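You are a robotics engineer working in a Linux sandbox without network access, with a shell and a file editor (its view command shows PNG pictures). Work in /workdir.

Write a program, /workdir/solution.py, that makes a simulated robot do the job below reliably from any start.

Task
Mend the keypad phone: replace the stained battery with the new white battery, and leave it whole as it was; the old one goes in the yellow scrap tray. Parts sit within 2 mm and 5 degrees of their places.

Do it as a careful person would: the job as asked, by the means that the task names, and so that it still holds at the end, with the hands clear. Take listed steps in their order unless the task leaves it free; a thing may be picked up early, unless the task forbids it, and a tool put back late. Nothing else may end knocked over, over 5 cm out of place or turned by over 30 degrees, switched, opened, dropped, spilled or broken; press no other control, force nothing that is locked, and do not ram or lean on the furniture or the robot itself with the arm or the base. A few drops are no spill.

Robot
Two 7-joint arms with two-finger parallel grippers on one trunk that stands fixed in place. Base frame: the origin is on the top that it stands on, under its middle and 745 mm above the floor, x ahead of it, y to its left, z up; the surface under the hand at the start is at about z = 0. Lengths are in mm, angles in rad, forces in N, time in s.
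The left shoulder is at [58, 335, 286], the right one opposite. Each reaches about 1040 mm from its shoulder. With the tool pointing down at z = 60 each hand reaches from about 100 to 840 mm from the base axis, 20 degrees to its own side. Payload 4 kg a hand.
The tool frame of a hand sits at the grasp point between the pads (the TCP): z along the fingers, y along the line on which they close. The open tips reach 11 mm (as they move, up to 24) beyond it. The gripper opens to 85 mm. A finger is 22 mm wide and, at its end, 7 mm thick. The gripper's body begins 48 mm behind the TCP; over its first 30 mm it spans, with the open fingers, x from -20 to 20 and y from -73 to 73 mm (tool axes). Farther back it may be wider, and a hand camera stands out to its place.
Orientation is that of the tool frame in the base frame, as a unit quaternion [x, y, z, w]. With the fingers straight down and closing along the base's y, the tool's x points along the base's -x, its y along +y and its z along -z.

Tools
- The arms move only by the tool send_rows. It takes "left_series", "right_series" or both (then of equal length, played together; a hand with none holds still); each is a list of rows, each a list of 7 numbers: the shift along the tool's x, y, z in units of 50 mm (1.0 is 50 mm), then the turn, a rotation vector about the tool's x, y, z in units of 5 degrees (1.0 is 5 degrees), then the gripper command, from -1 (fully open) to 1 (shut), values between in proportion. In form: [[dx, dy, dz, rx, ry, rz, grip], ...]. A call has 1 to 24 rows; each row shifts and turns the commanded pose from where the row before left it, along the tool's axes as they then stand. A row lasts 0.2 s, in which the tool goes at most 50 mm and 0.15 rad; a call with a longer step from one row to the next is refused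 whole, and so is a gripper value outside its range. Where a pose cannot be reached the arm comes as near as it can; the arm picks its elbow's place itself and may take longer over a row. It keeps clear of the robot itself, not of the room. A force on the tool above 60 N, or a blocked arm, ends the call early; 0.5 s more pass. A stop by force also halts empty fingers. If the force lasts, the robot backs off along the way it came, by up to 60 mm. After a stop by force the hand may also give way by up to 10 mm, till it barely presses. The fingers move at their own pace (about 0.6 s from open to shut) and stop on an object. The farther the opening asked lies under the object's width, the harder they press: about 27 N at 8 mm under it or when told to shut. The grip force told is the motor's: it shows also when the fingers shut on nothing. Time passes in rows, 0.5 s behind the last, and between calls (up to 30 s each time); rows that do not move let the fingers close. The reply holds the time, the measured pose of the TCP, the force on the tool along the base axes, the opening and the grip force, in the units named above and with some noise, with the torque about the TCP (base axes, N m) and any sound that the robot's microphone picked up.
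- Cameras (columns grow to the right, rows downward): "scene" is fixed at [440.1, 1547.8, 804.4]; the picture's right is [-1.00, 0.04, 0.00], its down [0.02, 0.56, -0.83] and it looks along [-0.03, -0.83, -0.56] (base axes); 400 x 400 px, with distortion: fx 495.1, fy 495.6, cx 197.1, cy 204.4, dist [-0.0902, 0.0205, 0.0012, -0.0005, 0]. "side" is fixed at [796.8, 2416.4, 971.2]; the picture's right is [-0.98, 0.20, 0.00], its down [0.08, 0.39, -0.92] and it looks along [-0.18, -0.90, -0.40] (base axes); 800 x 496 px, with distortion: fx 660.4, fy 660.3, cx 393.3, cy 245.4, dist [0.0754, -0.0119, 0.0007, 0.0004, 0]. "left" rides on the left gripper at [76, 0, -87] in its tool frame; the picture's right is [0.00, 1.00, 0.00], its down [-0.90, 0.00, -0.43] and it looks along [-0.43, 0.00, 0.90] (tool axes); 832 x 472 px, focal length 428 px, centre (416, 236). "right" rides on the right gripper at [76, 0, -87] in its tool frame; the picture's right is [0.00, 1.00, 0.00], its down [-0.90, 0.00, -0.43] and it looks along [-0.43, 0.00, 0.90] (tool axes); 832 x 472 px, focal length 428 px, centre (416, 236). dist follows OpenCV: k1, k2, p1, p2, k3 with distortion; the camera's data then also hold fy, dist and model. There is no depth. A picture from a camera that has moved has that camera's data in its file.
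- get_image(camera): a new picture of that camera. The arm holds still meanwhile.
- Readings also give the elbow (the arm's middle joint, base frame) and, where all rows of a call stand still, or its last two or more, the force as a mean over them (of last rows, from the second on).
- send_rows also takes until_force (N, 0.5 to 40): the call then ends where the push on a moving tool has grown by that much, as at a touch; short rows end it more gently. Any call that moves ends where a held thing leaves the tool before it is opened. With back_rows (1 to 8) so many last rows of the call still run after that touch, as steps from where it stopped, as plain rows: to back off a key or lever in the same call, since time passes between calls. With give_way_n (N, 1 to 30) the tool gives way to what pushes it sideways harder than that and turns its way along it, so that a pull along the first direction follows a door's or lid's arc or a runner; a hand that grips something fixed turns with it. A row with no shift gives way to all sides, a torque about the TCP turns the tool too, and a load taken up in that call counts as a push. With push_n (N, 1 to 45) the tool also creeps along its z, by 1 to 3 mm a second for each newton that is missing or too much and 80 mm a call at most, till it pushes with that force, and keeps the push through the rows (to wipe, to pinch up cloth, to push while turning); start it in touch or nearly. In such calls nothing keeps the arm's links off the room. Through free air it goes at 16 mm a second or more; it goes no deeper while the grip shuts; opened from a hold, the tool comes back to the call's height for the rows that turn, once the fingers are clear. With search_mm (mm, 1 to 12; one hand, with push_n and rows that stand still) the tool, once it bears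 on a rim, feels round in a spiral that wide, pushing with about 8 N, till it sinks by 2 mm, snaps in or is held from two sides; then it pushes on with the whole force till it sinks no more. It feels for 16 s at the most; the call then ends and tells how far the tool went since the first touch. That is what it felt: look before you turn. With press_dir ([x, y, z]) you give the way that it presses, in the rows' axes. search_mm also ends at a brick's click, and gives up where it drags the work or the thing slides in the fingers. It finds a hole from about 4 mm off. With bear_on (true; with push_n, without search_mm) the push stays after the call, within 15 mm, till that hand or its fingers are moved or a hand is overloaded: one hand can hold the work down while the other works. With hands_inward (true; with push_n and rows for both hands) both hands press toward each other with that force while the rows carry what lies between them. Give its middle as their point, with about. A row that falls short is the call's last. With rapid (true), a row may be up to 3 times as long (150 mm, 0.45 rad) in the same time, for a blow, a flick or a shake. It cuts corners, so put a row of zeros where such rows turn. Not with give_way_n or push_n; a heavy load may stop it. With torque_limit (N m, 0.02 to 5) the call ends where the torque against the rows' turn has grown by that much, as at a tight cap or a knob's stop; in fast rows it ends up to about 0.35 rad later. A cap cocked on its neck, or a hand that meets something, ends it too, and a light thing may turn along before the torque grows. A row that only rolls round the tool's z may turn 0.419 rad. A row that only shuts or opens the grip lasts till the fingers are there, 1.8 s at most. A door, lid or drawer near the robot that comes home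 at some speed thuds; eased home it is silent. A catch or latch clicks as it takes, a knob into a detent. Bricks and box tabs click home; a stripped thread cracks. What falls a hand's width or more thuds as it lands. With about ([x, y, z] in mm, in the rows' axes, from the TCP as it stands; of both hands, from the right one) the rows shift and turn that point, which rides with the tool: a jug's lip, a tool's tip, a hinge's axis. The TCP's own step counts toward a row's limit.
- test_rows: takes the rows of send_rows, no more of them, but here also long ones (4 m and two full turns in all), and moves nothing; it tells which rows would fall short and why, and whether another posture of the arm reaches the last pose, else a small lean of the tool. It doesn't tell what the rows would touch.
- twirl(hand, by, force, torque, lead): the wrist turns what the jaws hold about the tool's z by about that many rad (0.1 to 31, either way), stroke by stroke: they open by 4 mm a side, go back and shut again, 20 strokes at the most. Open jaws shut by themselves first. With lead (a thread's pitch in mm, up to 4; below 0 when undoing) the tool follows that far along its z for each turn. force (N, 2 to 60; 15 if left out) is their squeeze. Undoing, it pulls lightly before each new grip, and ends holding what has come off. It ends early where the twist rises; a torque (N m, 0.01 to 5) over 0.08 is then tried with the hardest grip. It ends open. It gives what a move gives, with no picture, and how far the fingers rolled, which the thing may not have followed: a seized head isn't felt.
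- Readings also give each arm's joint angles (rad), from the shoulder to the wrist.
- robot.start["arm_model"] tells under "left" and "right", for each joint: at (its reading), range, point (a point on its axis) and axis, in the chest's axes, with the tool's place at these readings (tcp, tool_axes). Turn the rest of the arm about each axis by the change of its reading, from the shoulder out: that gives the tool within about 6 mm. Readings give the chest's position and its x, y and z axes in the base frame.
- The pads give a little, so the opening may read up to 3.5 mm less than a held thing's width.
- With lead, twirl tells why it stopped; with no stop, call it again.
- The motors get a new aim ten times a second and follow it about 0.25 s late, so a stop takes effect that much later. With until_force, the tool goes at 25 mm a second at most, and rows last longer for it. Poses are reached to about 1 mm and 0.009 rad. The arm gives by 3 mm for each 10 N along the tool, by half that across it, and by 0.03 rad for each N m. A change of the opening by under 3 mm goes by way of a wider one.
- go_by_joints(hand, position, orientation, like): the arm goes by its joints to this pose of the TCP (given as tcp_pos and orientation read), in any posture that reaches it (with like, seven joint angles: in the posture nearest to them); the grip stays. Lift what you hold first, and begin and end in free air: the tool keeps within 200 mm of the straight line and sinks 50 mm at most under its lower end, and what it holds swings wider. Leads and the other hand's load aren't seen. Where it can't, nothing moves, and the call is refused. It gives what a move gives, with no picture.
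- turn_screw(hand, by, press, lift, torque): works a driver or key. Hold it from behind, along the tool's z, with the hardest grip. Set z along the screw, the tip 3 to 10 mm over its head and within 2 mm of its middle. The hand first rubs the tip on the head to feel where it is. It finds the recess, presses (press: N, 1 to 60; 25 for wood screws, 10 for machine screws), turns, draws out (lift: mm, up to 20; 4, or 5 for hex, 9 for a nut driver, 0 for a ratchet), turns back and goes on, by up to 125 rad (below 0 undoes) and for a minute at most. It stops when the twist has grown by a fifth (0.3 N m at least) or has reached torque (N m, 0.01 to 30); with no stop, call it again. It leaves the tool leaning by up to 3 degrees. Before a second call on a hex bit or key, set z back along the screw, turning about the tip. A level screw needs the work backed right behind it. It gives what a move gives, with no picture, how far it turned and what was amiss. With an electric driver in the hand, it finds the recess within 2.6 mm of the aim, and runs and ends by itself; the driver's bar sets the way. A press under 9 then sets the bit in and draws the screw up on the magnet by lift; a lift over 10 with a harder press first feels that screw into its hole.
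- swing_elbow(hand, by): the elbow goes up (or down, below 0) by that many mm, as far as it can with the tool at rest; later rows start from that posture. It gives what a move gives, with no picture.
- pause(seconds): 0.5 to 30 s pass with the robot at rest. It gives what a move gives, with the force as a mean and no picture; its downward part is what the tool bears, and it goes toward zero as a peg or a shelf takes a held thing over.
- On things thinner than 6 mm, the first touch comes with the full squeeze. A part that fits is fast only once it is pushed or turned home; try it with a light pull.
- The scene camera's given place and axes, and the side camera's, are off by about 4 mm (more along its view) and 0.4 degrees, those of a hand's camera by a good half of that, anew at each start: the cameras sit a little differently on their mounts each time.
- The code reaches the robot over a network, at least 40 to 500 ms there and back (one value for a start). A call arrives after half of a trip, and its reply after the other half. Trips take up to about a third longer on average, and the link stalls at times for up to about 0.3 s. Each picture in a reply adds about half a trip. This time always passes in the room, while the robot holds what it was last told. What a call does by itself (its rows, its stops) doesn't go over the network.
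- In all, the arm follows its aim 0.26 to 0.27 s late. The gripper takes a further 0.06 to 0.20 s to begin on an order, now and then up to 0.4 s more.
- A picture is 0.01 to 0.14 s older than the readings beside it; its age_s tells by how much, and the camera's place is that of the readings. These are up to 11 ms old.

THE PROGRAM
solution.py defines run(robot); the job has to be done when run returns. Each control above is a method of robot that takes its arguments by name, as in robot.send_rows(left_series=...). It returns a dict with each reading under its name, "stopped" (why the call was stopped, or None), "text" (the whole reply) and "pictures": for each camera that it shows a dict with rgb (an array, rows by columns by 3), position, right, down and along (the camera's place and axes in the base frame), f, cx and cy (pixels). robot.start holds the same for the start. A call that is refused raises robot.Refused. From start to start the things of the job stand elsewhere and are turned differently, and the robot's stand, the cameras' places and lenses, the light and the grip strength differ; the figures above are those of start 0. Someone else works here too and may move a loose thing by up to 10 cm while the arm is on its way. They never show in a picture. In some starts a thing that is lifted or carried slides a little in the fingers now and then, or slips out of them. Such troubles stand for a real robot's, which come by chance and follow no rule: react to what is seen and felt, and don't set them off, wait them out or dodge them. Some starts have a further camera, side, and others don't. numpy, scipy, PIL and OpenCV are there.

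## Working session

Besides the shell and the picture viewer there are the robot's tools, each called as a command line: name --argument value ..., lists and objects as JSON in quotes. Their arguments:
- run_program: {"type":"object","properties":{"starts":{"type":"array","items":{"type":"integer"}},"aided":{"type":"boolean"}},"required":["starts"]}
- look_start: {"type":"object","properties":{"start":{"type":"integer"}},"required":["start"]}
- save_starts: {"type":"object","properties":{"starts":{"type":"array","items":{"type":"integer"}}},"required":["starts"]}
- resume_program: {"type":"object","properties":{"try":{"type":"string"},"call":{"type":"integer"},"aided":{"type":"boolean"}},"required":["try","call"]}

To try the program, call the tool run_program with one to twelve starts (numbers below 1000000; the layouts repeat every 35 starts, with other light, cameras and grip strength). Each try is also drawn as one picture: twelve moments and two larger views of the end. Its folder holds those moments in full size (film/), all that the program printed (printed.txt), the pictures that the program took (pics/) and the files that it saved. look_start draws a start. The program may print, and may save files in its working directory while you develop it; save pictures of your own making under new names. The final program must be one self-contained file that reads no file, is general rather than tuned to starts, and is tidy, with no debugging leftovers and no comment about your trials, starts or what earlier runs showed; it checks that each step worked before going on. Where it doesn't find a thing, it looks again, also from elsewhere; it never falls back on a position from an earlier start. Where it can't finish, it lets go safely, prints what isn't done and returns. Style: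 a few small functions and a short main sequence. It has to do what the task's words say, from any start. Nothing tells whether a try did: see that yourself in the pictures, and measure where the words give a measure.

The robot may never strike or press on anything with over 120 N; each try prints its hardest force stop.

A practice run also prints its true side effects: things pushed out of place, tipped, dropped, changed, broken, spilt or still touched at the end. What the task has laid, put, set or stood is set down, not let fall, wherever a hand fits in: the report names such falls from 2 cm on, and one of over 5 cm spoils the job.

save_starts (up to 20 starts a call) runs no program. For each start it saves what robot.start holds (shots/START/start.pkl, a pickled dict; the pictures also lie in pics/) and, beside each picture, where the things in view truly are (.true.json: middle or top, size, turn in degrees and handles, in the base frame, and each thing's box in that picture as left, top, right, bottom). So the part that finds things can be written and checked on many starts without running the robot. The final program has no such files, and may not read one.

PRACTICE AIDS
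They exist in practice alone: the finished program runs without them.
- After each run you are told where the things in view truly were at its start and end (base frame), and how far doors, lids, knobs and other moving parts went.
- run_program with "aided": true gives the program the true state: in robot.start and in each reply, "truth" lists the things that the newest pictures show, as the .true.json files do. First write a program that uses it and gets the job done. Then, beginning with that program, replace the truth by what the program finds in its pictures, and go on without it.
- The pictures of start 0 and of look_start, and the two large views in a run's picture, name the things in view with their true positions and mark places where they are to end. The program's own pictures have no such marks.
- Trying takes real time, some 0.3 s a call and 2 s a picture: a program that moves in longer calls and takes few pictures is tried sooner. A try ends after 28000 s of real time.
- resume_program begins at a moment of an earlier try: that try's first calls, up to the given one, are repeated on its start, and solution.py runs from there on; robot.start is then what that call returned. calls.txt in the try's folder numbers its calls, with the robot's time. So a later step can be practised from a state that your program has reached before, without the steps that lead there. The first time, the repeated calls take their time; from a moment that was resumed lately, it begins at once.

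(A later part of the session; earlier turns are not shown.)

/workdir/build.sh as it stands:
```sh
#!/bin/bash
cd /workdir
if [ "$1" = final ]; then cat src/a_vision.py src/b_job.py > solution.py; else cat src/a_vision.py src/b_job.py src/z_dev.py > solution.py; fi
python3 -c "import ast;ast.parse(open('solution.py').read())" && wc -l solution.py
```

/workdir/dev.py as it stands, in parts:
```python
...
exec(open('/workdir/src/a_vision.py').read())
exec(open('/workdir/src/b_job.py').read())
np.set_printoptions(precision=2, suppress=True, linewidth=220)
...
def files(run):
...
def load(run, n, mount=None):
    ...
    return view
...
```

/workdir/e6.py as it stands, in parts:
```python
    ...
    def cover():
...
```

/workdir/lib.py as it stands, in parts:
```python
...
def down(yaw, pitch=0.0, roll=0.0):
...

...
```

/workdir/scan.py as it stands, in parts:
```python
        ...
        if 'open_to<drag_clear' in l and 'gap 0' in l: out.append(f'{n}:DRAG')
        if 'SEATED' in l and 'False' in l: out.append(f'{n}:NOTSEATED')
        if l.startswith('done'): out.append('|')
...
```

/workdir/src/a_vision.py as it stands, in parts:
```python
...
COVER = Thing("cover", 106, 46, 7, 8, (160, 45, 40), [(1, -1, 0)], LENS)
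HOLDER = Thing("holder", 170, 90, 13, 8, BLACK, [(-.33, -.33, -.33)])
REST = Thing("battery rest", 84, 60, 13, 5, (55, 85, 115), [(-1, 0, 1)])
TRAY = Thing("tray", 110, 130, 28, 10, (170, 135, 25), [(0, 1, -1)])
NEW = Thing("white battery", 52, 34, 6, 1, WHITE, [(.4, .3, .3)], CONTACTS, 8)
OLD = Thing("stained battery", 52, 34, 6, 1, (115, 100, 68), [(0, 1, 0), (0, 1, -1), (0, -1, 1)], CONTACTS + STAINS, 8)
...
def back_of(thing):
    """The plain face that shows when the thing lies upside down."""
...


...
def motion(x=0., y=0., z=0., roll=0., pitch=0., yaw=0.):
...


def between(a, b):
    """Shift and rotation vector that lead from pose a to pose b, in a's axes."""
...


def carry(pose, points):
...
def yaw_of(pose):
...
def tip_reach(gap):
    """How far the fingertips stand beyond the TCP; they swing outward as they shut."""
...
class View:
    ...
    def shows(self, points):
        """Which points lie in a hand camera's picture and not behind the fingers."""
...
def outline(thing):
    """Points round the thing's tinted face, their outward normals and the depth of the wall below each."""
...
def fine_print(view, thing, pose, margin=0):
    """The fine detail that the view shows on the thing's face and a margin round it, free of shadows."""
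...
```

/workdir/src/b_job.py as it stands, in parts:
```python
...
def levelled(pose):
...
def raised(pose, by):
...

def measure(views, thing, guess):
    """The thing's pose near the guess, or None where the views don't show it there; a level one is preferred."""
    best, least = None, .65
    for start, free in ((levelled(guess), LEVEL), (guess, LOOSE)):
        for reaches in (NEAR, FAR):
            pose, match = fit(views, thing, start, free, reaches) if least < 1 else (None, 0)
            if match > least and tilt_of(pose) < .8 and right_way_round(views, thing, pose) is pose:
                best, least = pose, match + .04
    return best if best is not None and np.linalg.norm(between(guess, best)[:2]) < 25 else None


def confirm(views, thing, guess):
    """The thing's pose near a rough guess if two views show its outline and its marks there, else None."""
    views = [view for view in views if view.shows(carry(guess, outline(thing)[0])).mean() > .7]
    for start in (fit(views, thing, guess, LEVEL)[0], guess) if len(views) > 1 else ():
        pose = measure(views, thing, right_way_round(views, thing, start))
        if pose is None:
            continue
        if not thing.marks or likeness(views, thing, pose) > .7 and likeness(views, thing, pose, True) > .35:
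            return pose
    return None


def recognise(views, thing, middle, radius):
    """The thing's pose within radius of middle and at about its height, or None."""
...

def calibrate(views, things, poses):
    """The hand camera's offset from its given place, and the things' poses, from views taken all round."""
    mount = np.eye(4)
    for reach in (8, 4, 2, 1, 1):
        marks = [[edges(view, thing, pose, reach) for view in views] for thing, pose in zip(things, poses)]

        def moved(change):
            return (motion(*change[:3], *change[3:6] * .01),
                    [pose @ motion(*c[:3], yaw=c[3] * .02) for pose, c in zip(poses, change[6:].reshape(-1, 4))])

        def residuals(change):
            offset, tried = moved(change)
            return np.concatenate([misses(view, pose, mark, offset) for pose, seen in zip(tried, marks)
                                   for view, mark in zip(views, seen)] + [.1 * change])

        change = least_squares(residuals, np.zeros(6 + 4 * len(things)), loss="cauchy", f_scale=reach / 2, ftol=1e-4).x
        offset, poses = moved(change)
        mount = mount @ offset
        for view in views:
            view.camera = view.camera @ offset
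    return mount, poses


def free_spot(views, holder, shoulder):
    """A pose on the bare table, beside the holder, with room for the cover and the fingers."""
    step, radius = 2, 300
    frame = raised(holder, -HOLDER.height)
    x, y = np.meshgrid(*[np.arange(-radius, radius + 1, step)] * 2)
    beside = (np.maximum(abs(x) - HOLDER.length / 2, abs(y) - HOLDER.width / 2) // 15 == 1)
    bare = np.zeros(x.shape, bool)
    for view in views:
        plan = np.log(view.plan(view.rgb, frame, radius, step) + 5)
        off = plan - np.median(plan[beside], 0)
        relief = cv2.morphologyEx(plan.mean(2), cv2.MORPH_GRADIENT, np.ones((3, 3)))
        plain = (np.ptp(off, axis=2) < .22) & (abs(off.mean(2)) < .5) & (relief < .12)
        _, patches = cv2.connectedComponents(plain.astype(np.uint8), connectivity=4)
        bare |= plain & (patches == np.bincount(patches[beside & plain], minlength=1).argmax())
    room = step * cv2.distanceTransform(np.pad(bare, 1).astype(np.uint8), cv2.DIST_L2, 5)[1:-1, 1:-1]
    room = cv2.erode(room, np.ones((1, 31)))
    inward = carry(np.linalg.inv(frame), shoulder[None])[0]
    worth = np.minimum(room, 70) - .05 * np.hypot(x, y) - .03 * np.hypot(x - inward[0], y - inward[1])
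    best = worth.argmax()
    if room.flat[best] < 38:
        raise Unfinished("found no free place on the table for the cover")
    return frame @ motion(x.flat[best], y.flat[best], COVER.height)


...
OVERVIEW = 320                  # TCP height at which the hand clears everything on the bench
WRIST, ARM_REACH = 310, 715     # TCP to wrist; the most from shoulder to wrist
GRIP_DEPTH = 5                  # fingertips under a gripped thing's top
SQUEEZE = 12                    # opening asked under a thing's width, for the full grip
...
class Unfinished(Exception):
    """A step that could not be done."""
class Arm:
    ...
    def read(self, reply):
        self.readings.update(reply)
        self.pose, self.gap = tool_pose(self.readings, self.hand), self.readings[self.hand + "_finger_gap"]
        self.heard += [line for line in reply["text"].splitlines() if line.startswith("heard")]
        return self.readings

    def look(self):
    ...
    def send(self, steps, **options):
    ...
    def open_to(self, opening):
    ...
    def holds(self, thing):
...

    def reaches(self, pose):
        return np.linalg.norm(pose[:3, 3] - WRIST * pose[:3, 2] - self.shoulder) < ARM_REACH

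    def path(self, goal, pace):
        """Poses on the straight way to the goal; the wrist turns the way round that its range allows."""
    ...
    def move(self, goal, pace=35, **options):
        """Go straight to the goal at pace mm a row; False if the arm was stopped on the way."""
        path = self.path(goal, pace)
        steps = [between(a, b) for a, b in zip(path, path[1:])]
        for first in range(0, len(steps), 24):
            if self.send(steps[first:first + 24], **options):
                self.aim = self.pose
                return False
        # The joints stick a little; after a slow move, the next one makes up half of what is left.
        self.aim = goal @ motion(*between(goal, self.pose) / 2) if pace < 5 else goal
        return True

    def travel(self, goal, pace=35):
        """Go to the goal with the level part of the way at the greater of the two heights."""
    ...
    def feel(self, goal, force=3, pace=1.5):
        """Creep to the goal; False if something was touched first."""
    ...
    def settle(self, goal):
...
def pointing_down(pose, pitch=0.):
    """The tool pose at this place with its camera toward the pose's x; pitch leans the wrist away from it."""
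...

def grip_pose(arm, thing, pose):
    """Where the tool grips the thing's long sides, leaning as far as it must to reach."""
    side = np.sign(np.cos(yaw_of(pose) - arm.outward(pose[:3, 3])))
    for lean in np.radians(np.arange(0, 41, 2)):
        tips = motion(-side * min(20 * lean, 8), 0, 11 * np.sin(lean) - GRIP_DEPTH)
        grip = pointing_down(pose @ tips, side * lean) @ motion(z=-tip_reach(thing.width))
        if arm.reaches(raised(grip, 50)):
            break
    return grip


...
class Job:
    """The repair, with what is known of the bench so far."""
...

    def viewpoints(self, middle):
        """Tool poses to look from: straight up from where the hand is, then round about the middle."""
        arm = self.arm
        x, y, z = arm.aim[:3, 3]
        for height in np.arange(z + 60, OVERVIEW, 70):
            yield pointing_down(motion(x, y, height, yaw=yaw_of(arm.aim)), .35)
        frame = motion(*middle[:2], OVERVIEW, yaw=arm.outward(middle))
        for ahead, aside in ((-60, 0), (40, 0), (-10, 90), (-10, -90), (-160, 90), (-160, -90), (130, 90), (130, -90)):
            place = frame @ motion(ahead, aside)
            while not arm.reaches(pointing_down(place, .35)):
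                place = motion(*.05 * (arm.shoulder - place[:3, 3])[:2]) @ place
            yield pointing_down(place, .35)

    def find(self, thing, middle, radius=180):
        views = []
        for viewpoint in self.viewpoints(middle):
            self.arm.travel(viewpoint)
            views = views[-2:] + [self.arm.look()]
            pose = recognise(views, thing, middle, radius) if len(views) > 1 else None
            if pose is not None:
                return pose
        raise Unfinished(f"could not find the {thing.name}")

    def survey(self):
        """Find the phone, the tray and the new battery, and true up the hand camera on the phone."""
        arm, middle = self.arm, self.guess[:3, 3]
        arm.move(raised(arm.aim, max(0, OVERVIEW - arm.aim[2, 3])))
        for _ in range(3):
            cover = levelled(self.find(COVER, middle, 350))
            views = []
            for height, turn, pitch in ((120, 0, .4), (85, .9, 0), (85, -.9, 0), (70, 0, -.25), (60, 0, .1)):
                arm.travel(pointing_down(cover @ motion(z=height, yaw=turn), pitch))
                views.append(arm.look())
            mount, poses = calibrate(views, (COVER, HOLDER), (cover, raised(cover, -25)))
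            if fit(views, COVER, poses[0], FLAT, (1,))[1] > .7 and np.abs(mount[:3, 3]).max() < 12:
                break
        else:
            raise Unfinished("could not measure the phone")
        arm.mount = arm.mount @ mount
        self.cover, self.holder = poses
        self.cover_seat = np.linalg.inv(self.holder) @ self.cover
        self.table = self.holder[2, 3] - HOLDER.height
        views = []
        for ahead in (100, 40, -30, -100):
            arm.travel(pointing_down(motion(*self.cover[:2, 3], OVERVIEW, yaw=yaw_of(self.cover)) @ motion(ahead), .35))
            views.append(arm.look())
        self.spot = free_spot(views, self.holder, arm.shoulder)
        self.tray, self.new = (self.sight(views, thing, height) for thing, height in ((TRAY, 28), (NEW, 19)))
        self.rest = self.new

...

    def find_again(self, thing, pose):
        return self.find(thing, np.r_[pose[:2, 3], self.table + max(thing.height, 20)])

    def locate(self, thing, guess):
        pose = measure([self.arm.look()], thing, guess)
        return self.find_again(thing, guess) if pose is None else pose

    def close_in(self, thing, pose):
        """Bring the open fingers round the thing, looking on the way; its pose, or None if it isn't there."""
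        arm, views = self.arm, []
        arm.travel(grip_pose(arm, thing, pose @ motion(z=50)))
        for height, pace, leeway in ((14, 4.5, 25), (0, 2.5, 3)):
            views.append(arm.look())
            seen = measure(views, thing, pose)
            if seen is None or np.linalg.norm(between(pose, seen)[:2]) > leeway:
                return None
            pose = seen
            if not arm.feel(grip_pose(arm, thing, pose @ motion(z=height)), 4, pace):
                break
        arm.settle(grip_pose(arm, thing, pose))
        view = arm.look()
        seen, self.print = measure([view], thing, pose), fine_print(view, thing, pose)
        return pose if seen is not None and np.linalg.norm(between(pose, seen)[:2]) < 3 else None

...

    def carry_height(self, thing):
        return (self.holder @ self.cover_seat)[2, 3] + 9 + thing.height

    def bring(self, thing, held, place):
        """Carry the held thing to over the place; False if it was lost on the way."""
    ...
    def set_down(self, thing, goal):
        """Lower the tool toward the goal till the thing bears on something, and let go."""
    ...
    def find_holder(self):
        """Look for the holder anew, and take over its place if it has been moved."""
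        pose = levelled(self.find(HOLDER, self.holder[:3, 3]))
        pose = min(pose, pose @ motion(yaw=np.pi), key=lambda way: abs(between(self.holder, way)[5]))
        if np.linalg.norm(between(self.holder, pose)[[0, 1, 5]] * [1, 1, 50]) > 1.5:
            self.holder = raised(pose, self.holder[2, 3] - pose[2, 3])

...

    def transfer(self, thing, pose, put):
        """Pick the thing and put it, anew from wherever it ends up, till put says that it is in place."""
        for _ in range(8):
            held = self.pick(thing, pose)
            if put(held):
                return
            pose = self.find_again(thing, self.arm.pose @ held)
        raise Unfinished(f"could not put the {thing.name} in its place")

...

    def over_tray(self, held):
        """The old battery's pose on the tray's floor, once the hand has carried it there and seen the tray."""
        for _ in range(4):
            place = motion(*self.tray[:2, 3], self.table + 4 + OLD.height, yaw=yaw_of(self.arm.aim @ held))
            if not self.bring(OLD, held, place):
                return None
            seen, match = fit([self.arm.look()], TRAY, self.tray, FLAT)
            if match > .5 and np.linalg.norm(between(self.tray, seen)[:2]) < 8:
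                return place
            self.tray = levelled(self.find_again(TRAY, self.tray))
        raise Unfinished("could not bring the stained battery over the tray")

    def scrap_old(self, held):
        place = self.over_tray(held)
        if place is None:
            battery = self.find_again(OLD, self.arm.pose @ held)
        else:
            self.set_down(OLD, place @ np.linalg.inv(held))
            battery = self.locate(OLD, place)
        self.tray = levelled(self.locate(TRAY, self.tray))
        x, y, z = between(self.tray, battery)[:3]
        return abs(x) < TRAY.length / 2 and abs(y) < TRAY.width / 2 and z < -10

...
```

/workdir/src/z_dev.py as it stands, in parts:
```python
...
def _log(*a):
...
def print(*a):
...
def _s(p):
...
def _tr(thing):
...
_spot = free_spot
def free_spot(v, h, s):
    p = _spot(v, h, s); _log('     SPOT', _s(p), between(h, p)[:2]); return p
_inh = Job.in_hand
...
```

```bash
cd /workdir && cat > t_plain.py <<'E'
from dev import *
import sys
NAMES = {'cover':'red battery cover','white battery':'white battery','stained battery':'stained battery'}
res = {}
for d in sorted(glob.glob('runs/016_*')+glob.glob('runs/014_*')):
    run = os.path.basename(d); F = files(run); truth = {}
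    for n in sorted(F):
        m = pickle.load(open(F[n][0],'rb'))
        tr = {t['name']: t for t in m['reply'].get('truth') or [] if 'centre' in t}
        if 'find' not in m['who'] and 'survey' not in m['who']: continue
        v = None
        for th in (COVER, OLD, NEW):
            t = tr.get(NAMES[th.name])
            if t is None or t['tilt'] not in (0, 180): continue
            if th is OLD and n < 40: continue
            v = v or load(run, n)
            back = back_of(th); p = motion(*np.add(t['centre'], [0,0,3]), yaw=np.radians(t['yaw']))
            if v.shows(carry(p, outline(back)[0])).mean() < .9: continue
            f = abs(fine_print(v, back, p, -4))
            res.setdefault((th.name, t['tilt'], v.tool[2,3] > 290), []).append((np.percentile(f, 99.5), np.percentile(f, 99.9)))
for k in sorted(res): 
    r = np.array(res[k]); print(k, len(r), np.percentile(r[:,0], [0,5,50,95,100]), np.percentile(r[:,1], [0,5,50,95,100]))
E
python3 t_plain.py
```

```text
('cover', 0, np.False_) 153 [0.17 0.27 0.48 0.58 0.63] [0.25 0.41 0.61 0.72 0.75]
('cover', 0, np.True_) 181 [0.13 0.16 0.28 0.36 0.41] [0.17 0.35 0.44 0.56 0.63]
('cover', 180, np.False_) 5 [0.02 0.02 0.03 0.06 0.06] [0.03 0.03 0.04 0.08 0.09]
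('cover', 180, np.True_) 13 [0.02 0.02 0.03 0.05 0.09] [0.03 0.03 0.03 0.1  0.2 ]
('stained battery', 0, np.False_) 26 [0.14 0.14 0.2  0.25 0.25] [0.16 0.17 0.23 0.29 0.3 ]
('stained battery', 0, np.True_) 19 [0.13 0.14 0.16 0.18 0.19] [0.15 0.15 0.19 0.22 0.22]
('white battery', 0, np.False_) 56 [0.14 0.19 0.29 0.47 0.7 ] [0.14 0.2  0.33 0.52 0.75]
('white battery', 0, np.True_) 119 [0.07 0.14 0.23 0.46 0.52] [0.1  0.16 0.26 0.49 0.57]
```

```bash
cd /workdir && python3 - <<'E'
b=open('src/b_job.py').read()
def rep(old,new,n=1):
    global b
    assert b.count(old)==n, (old, b.count(old))
    b=b.replace(old,new)

rep('''def measure(views''','''def upturned(thing, pose):
    """The pose of the thing's other face."""
    return pose @ motion(z=-thing.height, roll=np.pi)


def measure(views''')
rep('''def confirm(views, thing, guess):
    """The thing's pose near a rough guess if two views show its outline and its marks there, else None."""
    views = [view for view in views if view.shows(carry(guess, outline(thing)[0])).mean() > .7]
''','''def showing(views, thing, pose):
    return [view for view in views if view.shows(carry(pose, outline(thing)[0])).mean() > .7]


def confirm(views, thing, guess):
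    """The thing's pose near a rough guess if two views show its outline and its marks there, else None."""
    views = showing(views, thing, guess)
''')
rep('''def calibrate(''','''def recognise_either_face(views, thing, middle, radius):
    """As recognise, for a thing that may also lie upside down."""
    back = back_of(thing)
    pose = recognise(views, back, middle, radius) if thing.marks else None
    if pose is not None:
        detail = [np.percentile(abs(fine_print(view, back, pose, -4)), 99.5) for view in showing(views, back, pose)]
        if sum(level < .1 for level in detail) > 1:
            return upturned(thing, pose)
    return recognise(views, thing, middle, radius)


def calibrate(''')
rep('''def free_spot(views, holder, shoulder):
    """A pose on the bare table, beside the holder, with room for the cover and the fingers."""''','''def free_spot(views, thing, holder, toward):
    """A pose on the bare table, beside the holder and toward a point, with room for the thing and the fingers."""''')
rep('''    room = cv2.erode(room, np.ones((1, 31)))
    inward = carry(np.linalg.inv(frame), shoulder[None])[0]
    worth = np.minimum(room, 70) - .05''','''    room = cv2.erode(room, np.ones((1, (thing.length - thing.width) // step + 1)))
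    inward = carry(np.linalg.inv(frame), toward[None])[0]
    worth = np.minimum(room, 1.5 * thing.width) - .05''')
rep('''    if room.flat[best] < 38:
        raise Unfinished("found no free place on the table for the cover")
    return frame @ motion(x.flat[best], y.flat[best], COVER.height)''','''    if room.flat[best] < thing.width / 2 + 15:
        raise Unfinished(f"found no free place on the table for the {thing.name}")
    return frame @ motion(x.flat[best], y.flat[best], thing.height)''')
rep('''WRIST, ARM_REACH = 310, 715     # TCP to wrist; the most from shoulder to wrist
''','''WRIST = 310                     # from the TCP to the wrist
FOLDED, STRETCHED = 255, 715    # the least and the most from shoulder to wrist
''')
rep('''        self.heard += [line''','''        if self.pose[2, 3] < 130:
            self.worksite = self.pose[:2, 3]
        self.heard += [line''')
rep('''    def reaches(self, pose):
        return np.linalg.norm(pose[:3, 3] - WRIST * pose[:3, 2] - self.shoulder) < ARM_REACH
''','''    def stretch(self, pose):
        return np.linalg.norm(pose[:3, 3] - WRIST * pose[:3, 2] - self.shoulder)
''')
rep('''False if the arm was stopped on the way."""''','''False if the arm was stopped or fell short."""''')
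rep('''            if self.send(steps[first:first + 24], **options):
                self.aim''','''            rows = steps[first:first + 24]
            if self.send(rows, **options) or np.linalg.norm(between(path[first + len(rows)], self.pose)[:3]) > 8:
                self.aim''')
rep('''def grip_pose(arm, thing, pose):
    """Where the tool grips the thing's long sides, leaning as far as it must to reach."""
    side = np.sign(np.cos(yaw_of(pose) - arm.outward(pose[:3, 3])))
    for lean in np.radians(np.arange(0, 41, 2)):
        tips = motion(-side * min(20 * lean, 8), 0, 11 * np.sin(lean) - GRIP_DEPTH)
        grip = pointing_down(pose @ tips, side * lean) @ motion(z=-tip_reach(thing.width))
        if arm.reaches(raised(grip, 50)):
            break
    return grip
''','''def grip_pose(arm, thing, pose, lean=None):
    """Where the tool grips the thing's long sides; if no lean is given, it leans as far as it must to reach."""
    if lean is not None:
        tips = motion(-np.clip(20 * lean, -8, 8), 0, 11 * np.sin(abs(lean)) - GRIP_DEPTH)
        return pointing_down(pose @ tips, lean) @ motion(z=-tip_reach(thing.width))
    grips = [grip_pose(arm, thing, pose, np.radians(lean)) for lean in sorted(range(-40, 41, 2), key=abs)]
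    return min(grips, key=lambda grip: max(0, FOLDED - arm.stretch(grip), arm.stretch(raised(grip, 50)) - STRETCHED))
''')
i=b.index('    def viewpoints('); j=b.index('    def survey(')
b=b[:i]+'''    def viewpoints(self, middle, close):
        """Tool poses to look from: close over the middle if asked, then high and round about it."""
        arm = self.arm
        frame = motion(*middle[:2], yaw=arm.outward(middle))
        poses = [pointing_down(frame @ motion(z=170, yaw=turn), .05) for turn in (-.8, .8, 0) if close]
        for ahead, aside in ((-60, 0), (40, 0), (-10, 90), (-10, -90), (-160, 90), (-160, -90), (130, 90), (130, -90)):
            poses.append(pointing_down(frame @ motion(ahead, aside, OVERVIEW), .35))
        for pose in poses:
            while arm.stretch(pose) > STRETCHED:
                pose = motion(*.05 * (arm.shoulder - pose[:3, 3])[:2]) @ pose
            yield pose

    def find(self, thing, middle, radius, close=False):
        views = []
        for viewpoint in self.viewpoints(middle, close):
            self.arm.travel(viewpoint)
            views = views[-2:] + [self.arm.look()]
            pose = (recognise_either_face if close else recognise)(views, thing, middle, radius) if len(views) > 1 else None
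            if pose is not None:
                return pose
        raise Unfinished(f"could not find the {thing.name}")

    def find_again(self, thing):
        """Look for the thing round the place where the hand was last at work."""
        return self.find(thing, np.r_[self.arm.worksite, self.table + max(thing.height, 20)], 180, True)

    def overview(self):
        views = []
        for ahead in (100, 40, -30, -100):
            self.arm.travel(pointing_down(self.holder @ motion(ahead, 0, OVERVIEW - self.holder[2, 3]), .35))
            views.append(self.arm.look())
        return views

'''+b[j:]
rep('''        views = []
        for ahead in (100, 40, -30, -100):
            arm.travel(pointing_down(motion(*self.cover[:2, 3], OVERVIEW, yaw=yaw_of(self.cover)) @ motion(ahead), .35))
            views.append(arm.look())
        self.spot = free_spot(views, self.holder, arm.shoulder)
''','''        views = self.overview()
        self.spot = free_spot(views, COVER, self.holder, arm.shoulder)
''')
rep('''    def find_again(self, thing, pose):
        return self.find(thing, np.r_[pose[:2, 3], self.table + max(thing.height, 20)])

''','')
rep("self.find_again(thing, guess) if","self.find_again(thing) if")
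i=b.index('    def close_in('); j=b.index('    def carry_height(')
b=b[:i]+'''    def close_in(self, thing, pose, lean):
        """Bring the open fingers round the thing, looking on the way; its pose, or None if it isn't there."""
        arm, views = self.arm, []
        arm.travel(grip_pose(arm, thing, pose @ motion(z=50), lean))
        for height, pace, leeway in ((14, 4.5, 25), (0, 2.5, 3)):
            views.append(arm.look())
            seen = measure(views, thing, pose)
            if seen is None or np.linalg.norm(between(pose, seen)[:2]) > leeway:
                return None
            pose = seen
            if not arm.feel(grip_pose(arm, thing, pose @ motion(z=height), lean), 4, pace):
                break
        arm.settle(grip_pose(arm, thing, pose, lean))
        view = arm.look()
        seen, self.print = measure([view], thing, pose), fine_print(view, thing, pose)
        return pose if seen is not None and np.linalg.norm(between(pose, seen)[:2]) < 3 else None

    def lift(self, thing, pose):
        """Grip the thing and lift it just over the phone's height; its pose in the tool's frame, or None."""
        arm = self.arm
        arm.open_to(thing.width - SQUEEZE)
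        held = np.linalg.inv(arm.pose) @ pose
        if arm.holds(thing):
            arm.feel(raised(arm.aim, 7), 20, 2)
            arm.move(raised(arm.aim, max(3, self.carry_height(thing) - (arm.aim @ held)[2, 3])), 12)
        return held if arm.holds(thing) else None

    def drag_clear(self, thing, pose):
        """Slide a hemmed-in thing to where the fingers fit beside it, with the shut fingertips on its top."""
        arm = self.arm
        others = [(HOLDER, self.holder), (TRAY, self.tray), (REST, self.rest), (COVER, self.cover)]
        body = carry(pose, outline(back_of(thing))[0])
        fingers = carry(pose, np.array([[x, side * (thing.width / 2 + 14), 0] for x in (-12, 12) for side in (-1, 1)]))

        def room(points):
            return min((abs(carry(np.linalg.inv(place), points)[:, :2]) - [other.length / 2, other.width / 2]).max(1).min()
                       for other, place in others if other.name != thing.name)

        def worth(shift):
            on_the_way = min(room(body + share * shift) for share in (.25, .5, .75, 1))
            return min(room(fingers + shift), 6) + 2 * min(on_the_way - min(room(body), 0), 0) - .03 * np.linalg.norm(shift)

        ways = np.radians(np.arange(0, 360, 15)) + yaw_of(pose)
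        shift = max((far * np.array([np.cos(way), np.sin(way), 0]) for way in ways for far in (15, 30, 45, 60)), key=worth)
        tips = grip_pose(arm, thing, pose) @ motion(z=tip_reach(thing.width) - tip_reach(0) - GRIP_DEPTH)
        arm.travel(raised(tips, 20))
        arm.open_to(0)
        if not arm.feel(raised(tips, -10), 3, 2.5):
            arm.move(motion(*shift) @ arm.aim, 2.5, push_n=4)
            arm.aim = arm.pose
        arm.move(raised(arm.aim, 30), 10)

    def pick(self, thing, pose, lean=None):
        """Take the thing; its pose in the tool's frame, or None.

        Where the fingers meet something beside it they try closer to it, and then drag it clear for the next try.
        """
        arm = self.arm
        for play in (14, 7):
            arm.open_to(thing.width + play)
            pose = self.close_in(thing, pose, lean)
            if pose is None:
                return None
            blocked = np.abs(between(grip_pose(arm, thing, pose, lean), arm.pose)[:3]).max() > 2
            held = None if blocked else self.lift(thing, pose)
            if held is not None:
                return held
        self.drag_clear(thing, pose)
        return None

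'''+b[j:]
rep("levelled(self.find(HOLDER, self.holder[:3, 3]))","levelled(self.find(HOLDER, self.holder[:3, 3], 180))")
i=b.index('    def transfer('); j=b.index('    def over_tray(')
b=b[:i]+'''    def lay(self, thing, held, place):
        if self.bring(thing, held, place):
            self.set_down(thing, place @ np.linalg.inv(held))
            return True
        return False

    def turn_over(self, thing, pose):
        """Right a part that lies upside down: stand it on end on the bare table, past upright, and let it tip over."""
        arm, back = self.arm, back_of(thing)
        spot = self.spot if thing is COVER else free_spot(self.overview(), thing, self.holder, self.spot[:3, 3])
        # The wrist leans across the arm's reach, on the side away from the phone.
        outward = arm.outward(self.spot[:3, 3])
        side = np.sign(np.sin(outward - arm.outward(self.holder[:3, 3])))
        spot = motion(*spot[:3, 3], yaw=outward - side * np.pi / 2)
        held = self.pick(back, upturned(thing, pose))
        if held is not None and self.lay(back, held, spot):
            held = self.pick(back, spot, np.radians(60))
            if held is not None:
                foot = spot @ motion(thing.length / 2, 0, -thing.height, yaw=np.pi)
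                goal = foot @ motion(pitch=np.radians(110)) @ motion(-thing.length / 2) @ np.linalg.inv(held)
                arm.travel(raised(goal, 25), 20)
                self.set_down(back, goal)

    def transfer(self, thing, pose, put):
        """Pick the thing and put it, anew from wherever it ends up, till put says that it is in place."""
        for _ in range(12):
            upside_down = pose[2, 2] < 0
            if upside_down and thing is not OLD:
                self.turn_over(thing, pose)
            else:
                held = self.pick(back_of(thing), upturned(thing, pose)) if upside_down else self.pick(thing, pose)
                if held is not None and put(held):
                    return
            pose = self.find_again(thing)
        raise Unfinished(f"could not put the {thing.name} in its place")

    def lay_cover_aside(self, held):
        if not self.lay(COVER, held, self.spot):
            return False
        self.cover = self.locate(COVER, self.spot)
        return self.cover[2, 3] < self.table + COVER.height + 4

'''+b[j:]
rep("self.find_again(TRAY, self.tray)","self.find_again(TRAY)")
rep("self.find_again(OLD, self.arm.pose @ held)","self.find_again(OLD)")
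open('src/b_job.py','w').write(b)

z=open('src/z_dev.py').read()
z=z.replace('''def free_spot(v, h, s):
    p = _spot(v, h, s);''','''def free_spot(v, t, h, s):
    p = _spot(v, t, h, s);''')
z+='''_again = Job.find_again
def _again2(self, thing):
    p = _again(self, thing); _log('     FOUND', thing.name, _s(p), _tr(thing)); return p
Job.find_again = _again2
'''
open('src/z_dev.py','w').write(z)
E
grep -n "reaches(" src/b_job.py; grep -n "def scrap_old" -A12 src/b_job.py
```

```text
498:    def scrap_old(self, held):
499-        place = self.over_tray(held)
500-        if place is None:
501-            battery = self.find_again(OLD)
502-        else:
503-            self.set_down(OLD, place @ np.linalg.inv(held))
504-            battery = self.locate(OLD, place)
505-        self.tray = levelled(self.locate(TRAY, self.tray))
506-        x, y, z = between(self.tray, battery)[:3]
507-        return abs(x) < TRAY.length / 2 and abs(y) < TRAY.width / 2 and z < -10
508-
509-    def fit_new(self, held):
510-        return self.insert(NEW, held, self.cover_seat @ BAY)
```

```bash
cd /workdir && python3 - <<'E'
b=open('src/b_job.py').read()
def rep(old,new,n=1):
    global b
    assert b.count(old)==n, (old, b.count(old))
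    b=b.replace(old,new)
rep('''    def find_again(self, thing):
        """Look for the thing round the place where the hand was last at work."""
        return self.find(thing, np.r_[self.arm.worksite, self.table + max(thing.height, 20)], 180, True)
''','''    def find_again(self, thing, last_place):
        return self.find(thing, np.r_[last_place[:2, 3], self.table + max(thing.height, 20)], 180, True)
''')
rep("self.worksite = self.pose[:2, 3]","self.worksite = self.pose")
rep("self.find_again(thing) if","self.find_again(thing, guess) if")
rep("pose = self.find_again(thing)","pose = self.find_again(thing, self.arm.worksite)")
rep("self.find_again(TRAY)","self.find_again(TRAY, self.tray)")
rep("self.find_again(OLD)","self.find_again(OLD, self.arm.worksite)")
open('src/b_job.py','w').write(b)
z=open('src/z_dev.py').read()
z=z.replace("def _again2(self, thing):\n    p = _again(self, thing)","def _again2(self, thing, w):\n    p = _again(self, thing, w)")
open('src/z_dev.py','w').write(z)
s=open('scan.py').read()
s=s.replace("        if 'SEATED' in l","        if 'FOUND' in l and abs(float(l.split('[')[1].split()[3])) > 90: out.append(f'{n}:UPSIDEDOWN-' + l.split()[1][0])\n        if 'let_go<set_down<turn_over' in l and 'open_to' in l: out.append(f'{n}:TIPPED')\n        if 'SEATED' in l")
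open('scan.py','w').write(s)
E
cat > src/y_flip.py <<'E'


# ---- practice harness: turns the white battery and the cover upside down before they are fitted
_transfer = Job.transfer
def _transfer2(self, thing, pose, put):
    if put in (self.fit_new, self.fit_cover):
        self.turn_over(thing, upturned(thing, pose))
        pose = self.find_again(thing, self.arm.worksite)
    return _transfer(self, thing, pose, put)
Job.transfer = _transfer2
E
./build.sh && cat src/y_flip.py >> solution.py
```

```text
878 solution.py
```

run_program --starts '[4,1,21]' --aided true

```text
start 4: the program ran to its end; ended at 558 s after 365 calls; force stops 0; side effects: none; picture: runs/018_start4/film.png
truly, at the start (base frame, mm): white battery middle [596.0, 654.0, 16.0], turned -114.0 degrees; keypad phone middle [463.0, 520.0, 30.0], turned -135.0 degrees; red battery cover middle [463.0, 520.0, 35.0], turned -135.0 degrees; yellow scrap tray top [325.0, 396.0, 4.0], turned -135.0 degrees; iron phone holder middle [463.0, 520.0, 15.0], turned -135.0 degrees; scrap tray middle [325.0, 396.0, 14.0], turned -135.0 degrees; battery leaflet middle [604.0, 278.0, 133.0], turned -137.0 degrees; battery rest middle [596.0, 654.0, 7.0], turned -114.0 degrees
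truly, at the end (base frame, mm): white battery middle [457.0, 513.0, 34.0], turned -135.0 degrees; keypad phone middle [463.0, 520.0, 30.0], turned -135.0 degrees; red battery cover middle [463.0, 520.0, 35.0], turned -135.0 degrees; stained battery middle [325.0, 396.0, 7.0], turned -135.0 degrees; yellow scrap tray top [325.0, 396.0, 4.0], turned -135.0 degrees; iron phone holder middle [463.0, 520.0, 15.0], turned -135.0 degrees; scrap tray middle [325.0, 396.0, 14.0], turned -135.0 degrees; battery rest middle [596.0, 654.0, 7.0], turned -114.0 degrees; battery leaflet middle [604.0, 278.0, 133.0], turned -137.0 degrees; small yellow plug middle [771.0, 769.0, 4.0], turned -135.0 degrees

start 1: the program ran to its end; ended at 447 s after 222 calls; force stops 0; side effects: none; picture: runs/018_start1/film.png
truly, at the start (base frame, mm): white battery middle [773.0, -441.0, 16.0], turned 132.0 degrees; keypad phone middle [625.0, -428.0, 30.0], turned 135.0 degrees; red battery cover middle [625.0, -428.0, 35.0], turned 135.0 degrees; yellow scrap tray top [502.0, -290.0, 4.0], turned 135.0 degrees; battery leaflet middle [452.0, -606.0, 133.0], turned 119.0 degrees; scrap tray middle [502.0, -290.0, 14.0], turned 135.0 degrees; iron phone holder middle [625.0, -428.0, 15.0], turned 135.0 degrees
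truly, at the end (base frame, mm): white battery middle [619.0, -422.0, 34.0], turned 135.0 degrees; keypad phone middle [625.0, -428.0, 30.0], turned 135.0 degrees; red battery cover middle [679.0, -311.0, 4.0], turned 92.0 degrees; stained battery middle [503.0, -290.0, 7.0], turned 135.0 degrees; yellow scrap tray top [502.0, -290.0, 4.0], turned 135.0 degrees; iron phone holder middle [625.0, -428.0, 15.0], turned 135.0 degrees; scrap tray middle [502.0, -290.0, 14.0], turned 135.0 degrees; battery leaflet middle [452.0, -606.0, 133.0], turned 119.0 degrees; battery rest middle [773.0, -441.0, 7.0], turned 132.0 degrees
stopped: could not find the cover; not done: snap the cover on

start 21: the program ran to its end; ended at 375 s after 262 calls; force stops 0; side effects: none; picture: runs/018_start21/film.png
truly, at the start (base frame, mm): white battery middle [435.0, 680.0, 16.0], turned -174.0 degrees; keypad phone middle [463.0, 520.0, 30.0], turned -135.0 degrees; red battery cover middle [463.0, 520.0, 35.0], turned -135.0 degrees; yellow scrap tray top [325.0, 396.0, 4.0], turned -135.0 degrees; battery rest middle [435.0, 680.0, 7.0], turned -174.0 degrees; iron phone holder middle [463.0, 520.0, 15.0], turned -135.0 degrees; scrap tray middle [325.0, 396.0, 14.0], turned -135.0 degrees; battery leaflet middle [642.0, 357.0, 133.0], turned -117.0 degrees
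truly, at the end (base frame, mm): white battery middle [457.0, 514.0, 34.0], turned -135.0 degrees; keypad phone middle [463.0, 520.0, 30.0], turned -135.0 degrees; red battery cover middle [463.0, 520.0, 35.0], turned -135.0 degrees; stained battery middle [327.0, 397.0, 7.0], turned -135.0 degrees; yellow scrap tray top [325.0, 396.0, 4.0], turned -135.0 degrees; iron phone holder middle [463.0, 520.0, 15.0], turned -135.0 degrees; battery rest middle [435.0, 680.0, 7.0], turned -174.0 degrees; battery leaflet middle [642.0, 357.0, 133.0], turned -117.0 degrees; scrap tray middle [325.0, 396.0, 14.0], turned -135.0 degrees; small yellow plug middle [771.0, 769.0, 4.0], turned -135.0 degrees
```

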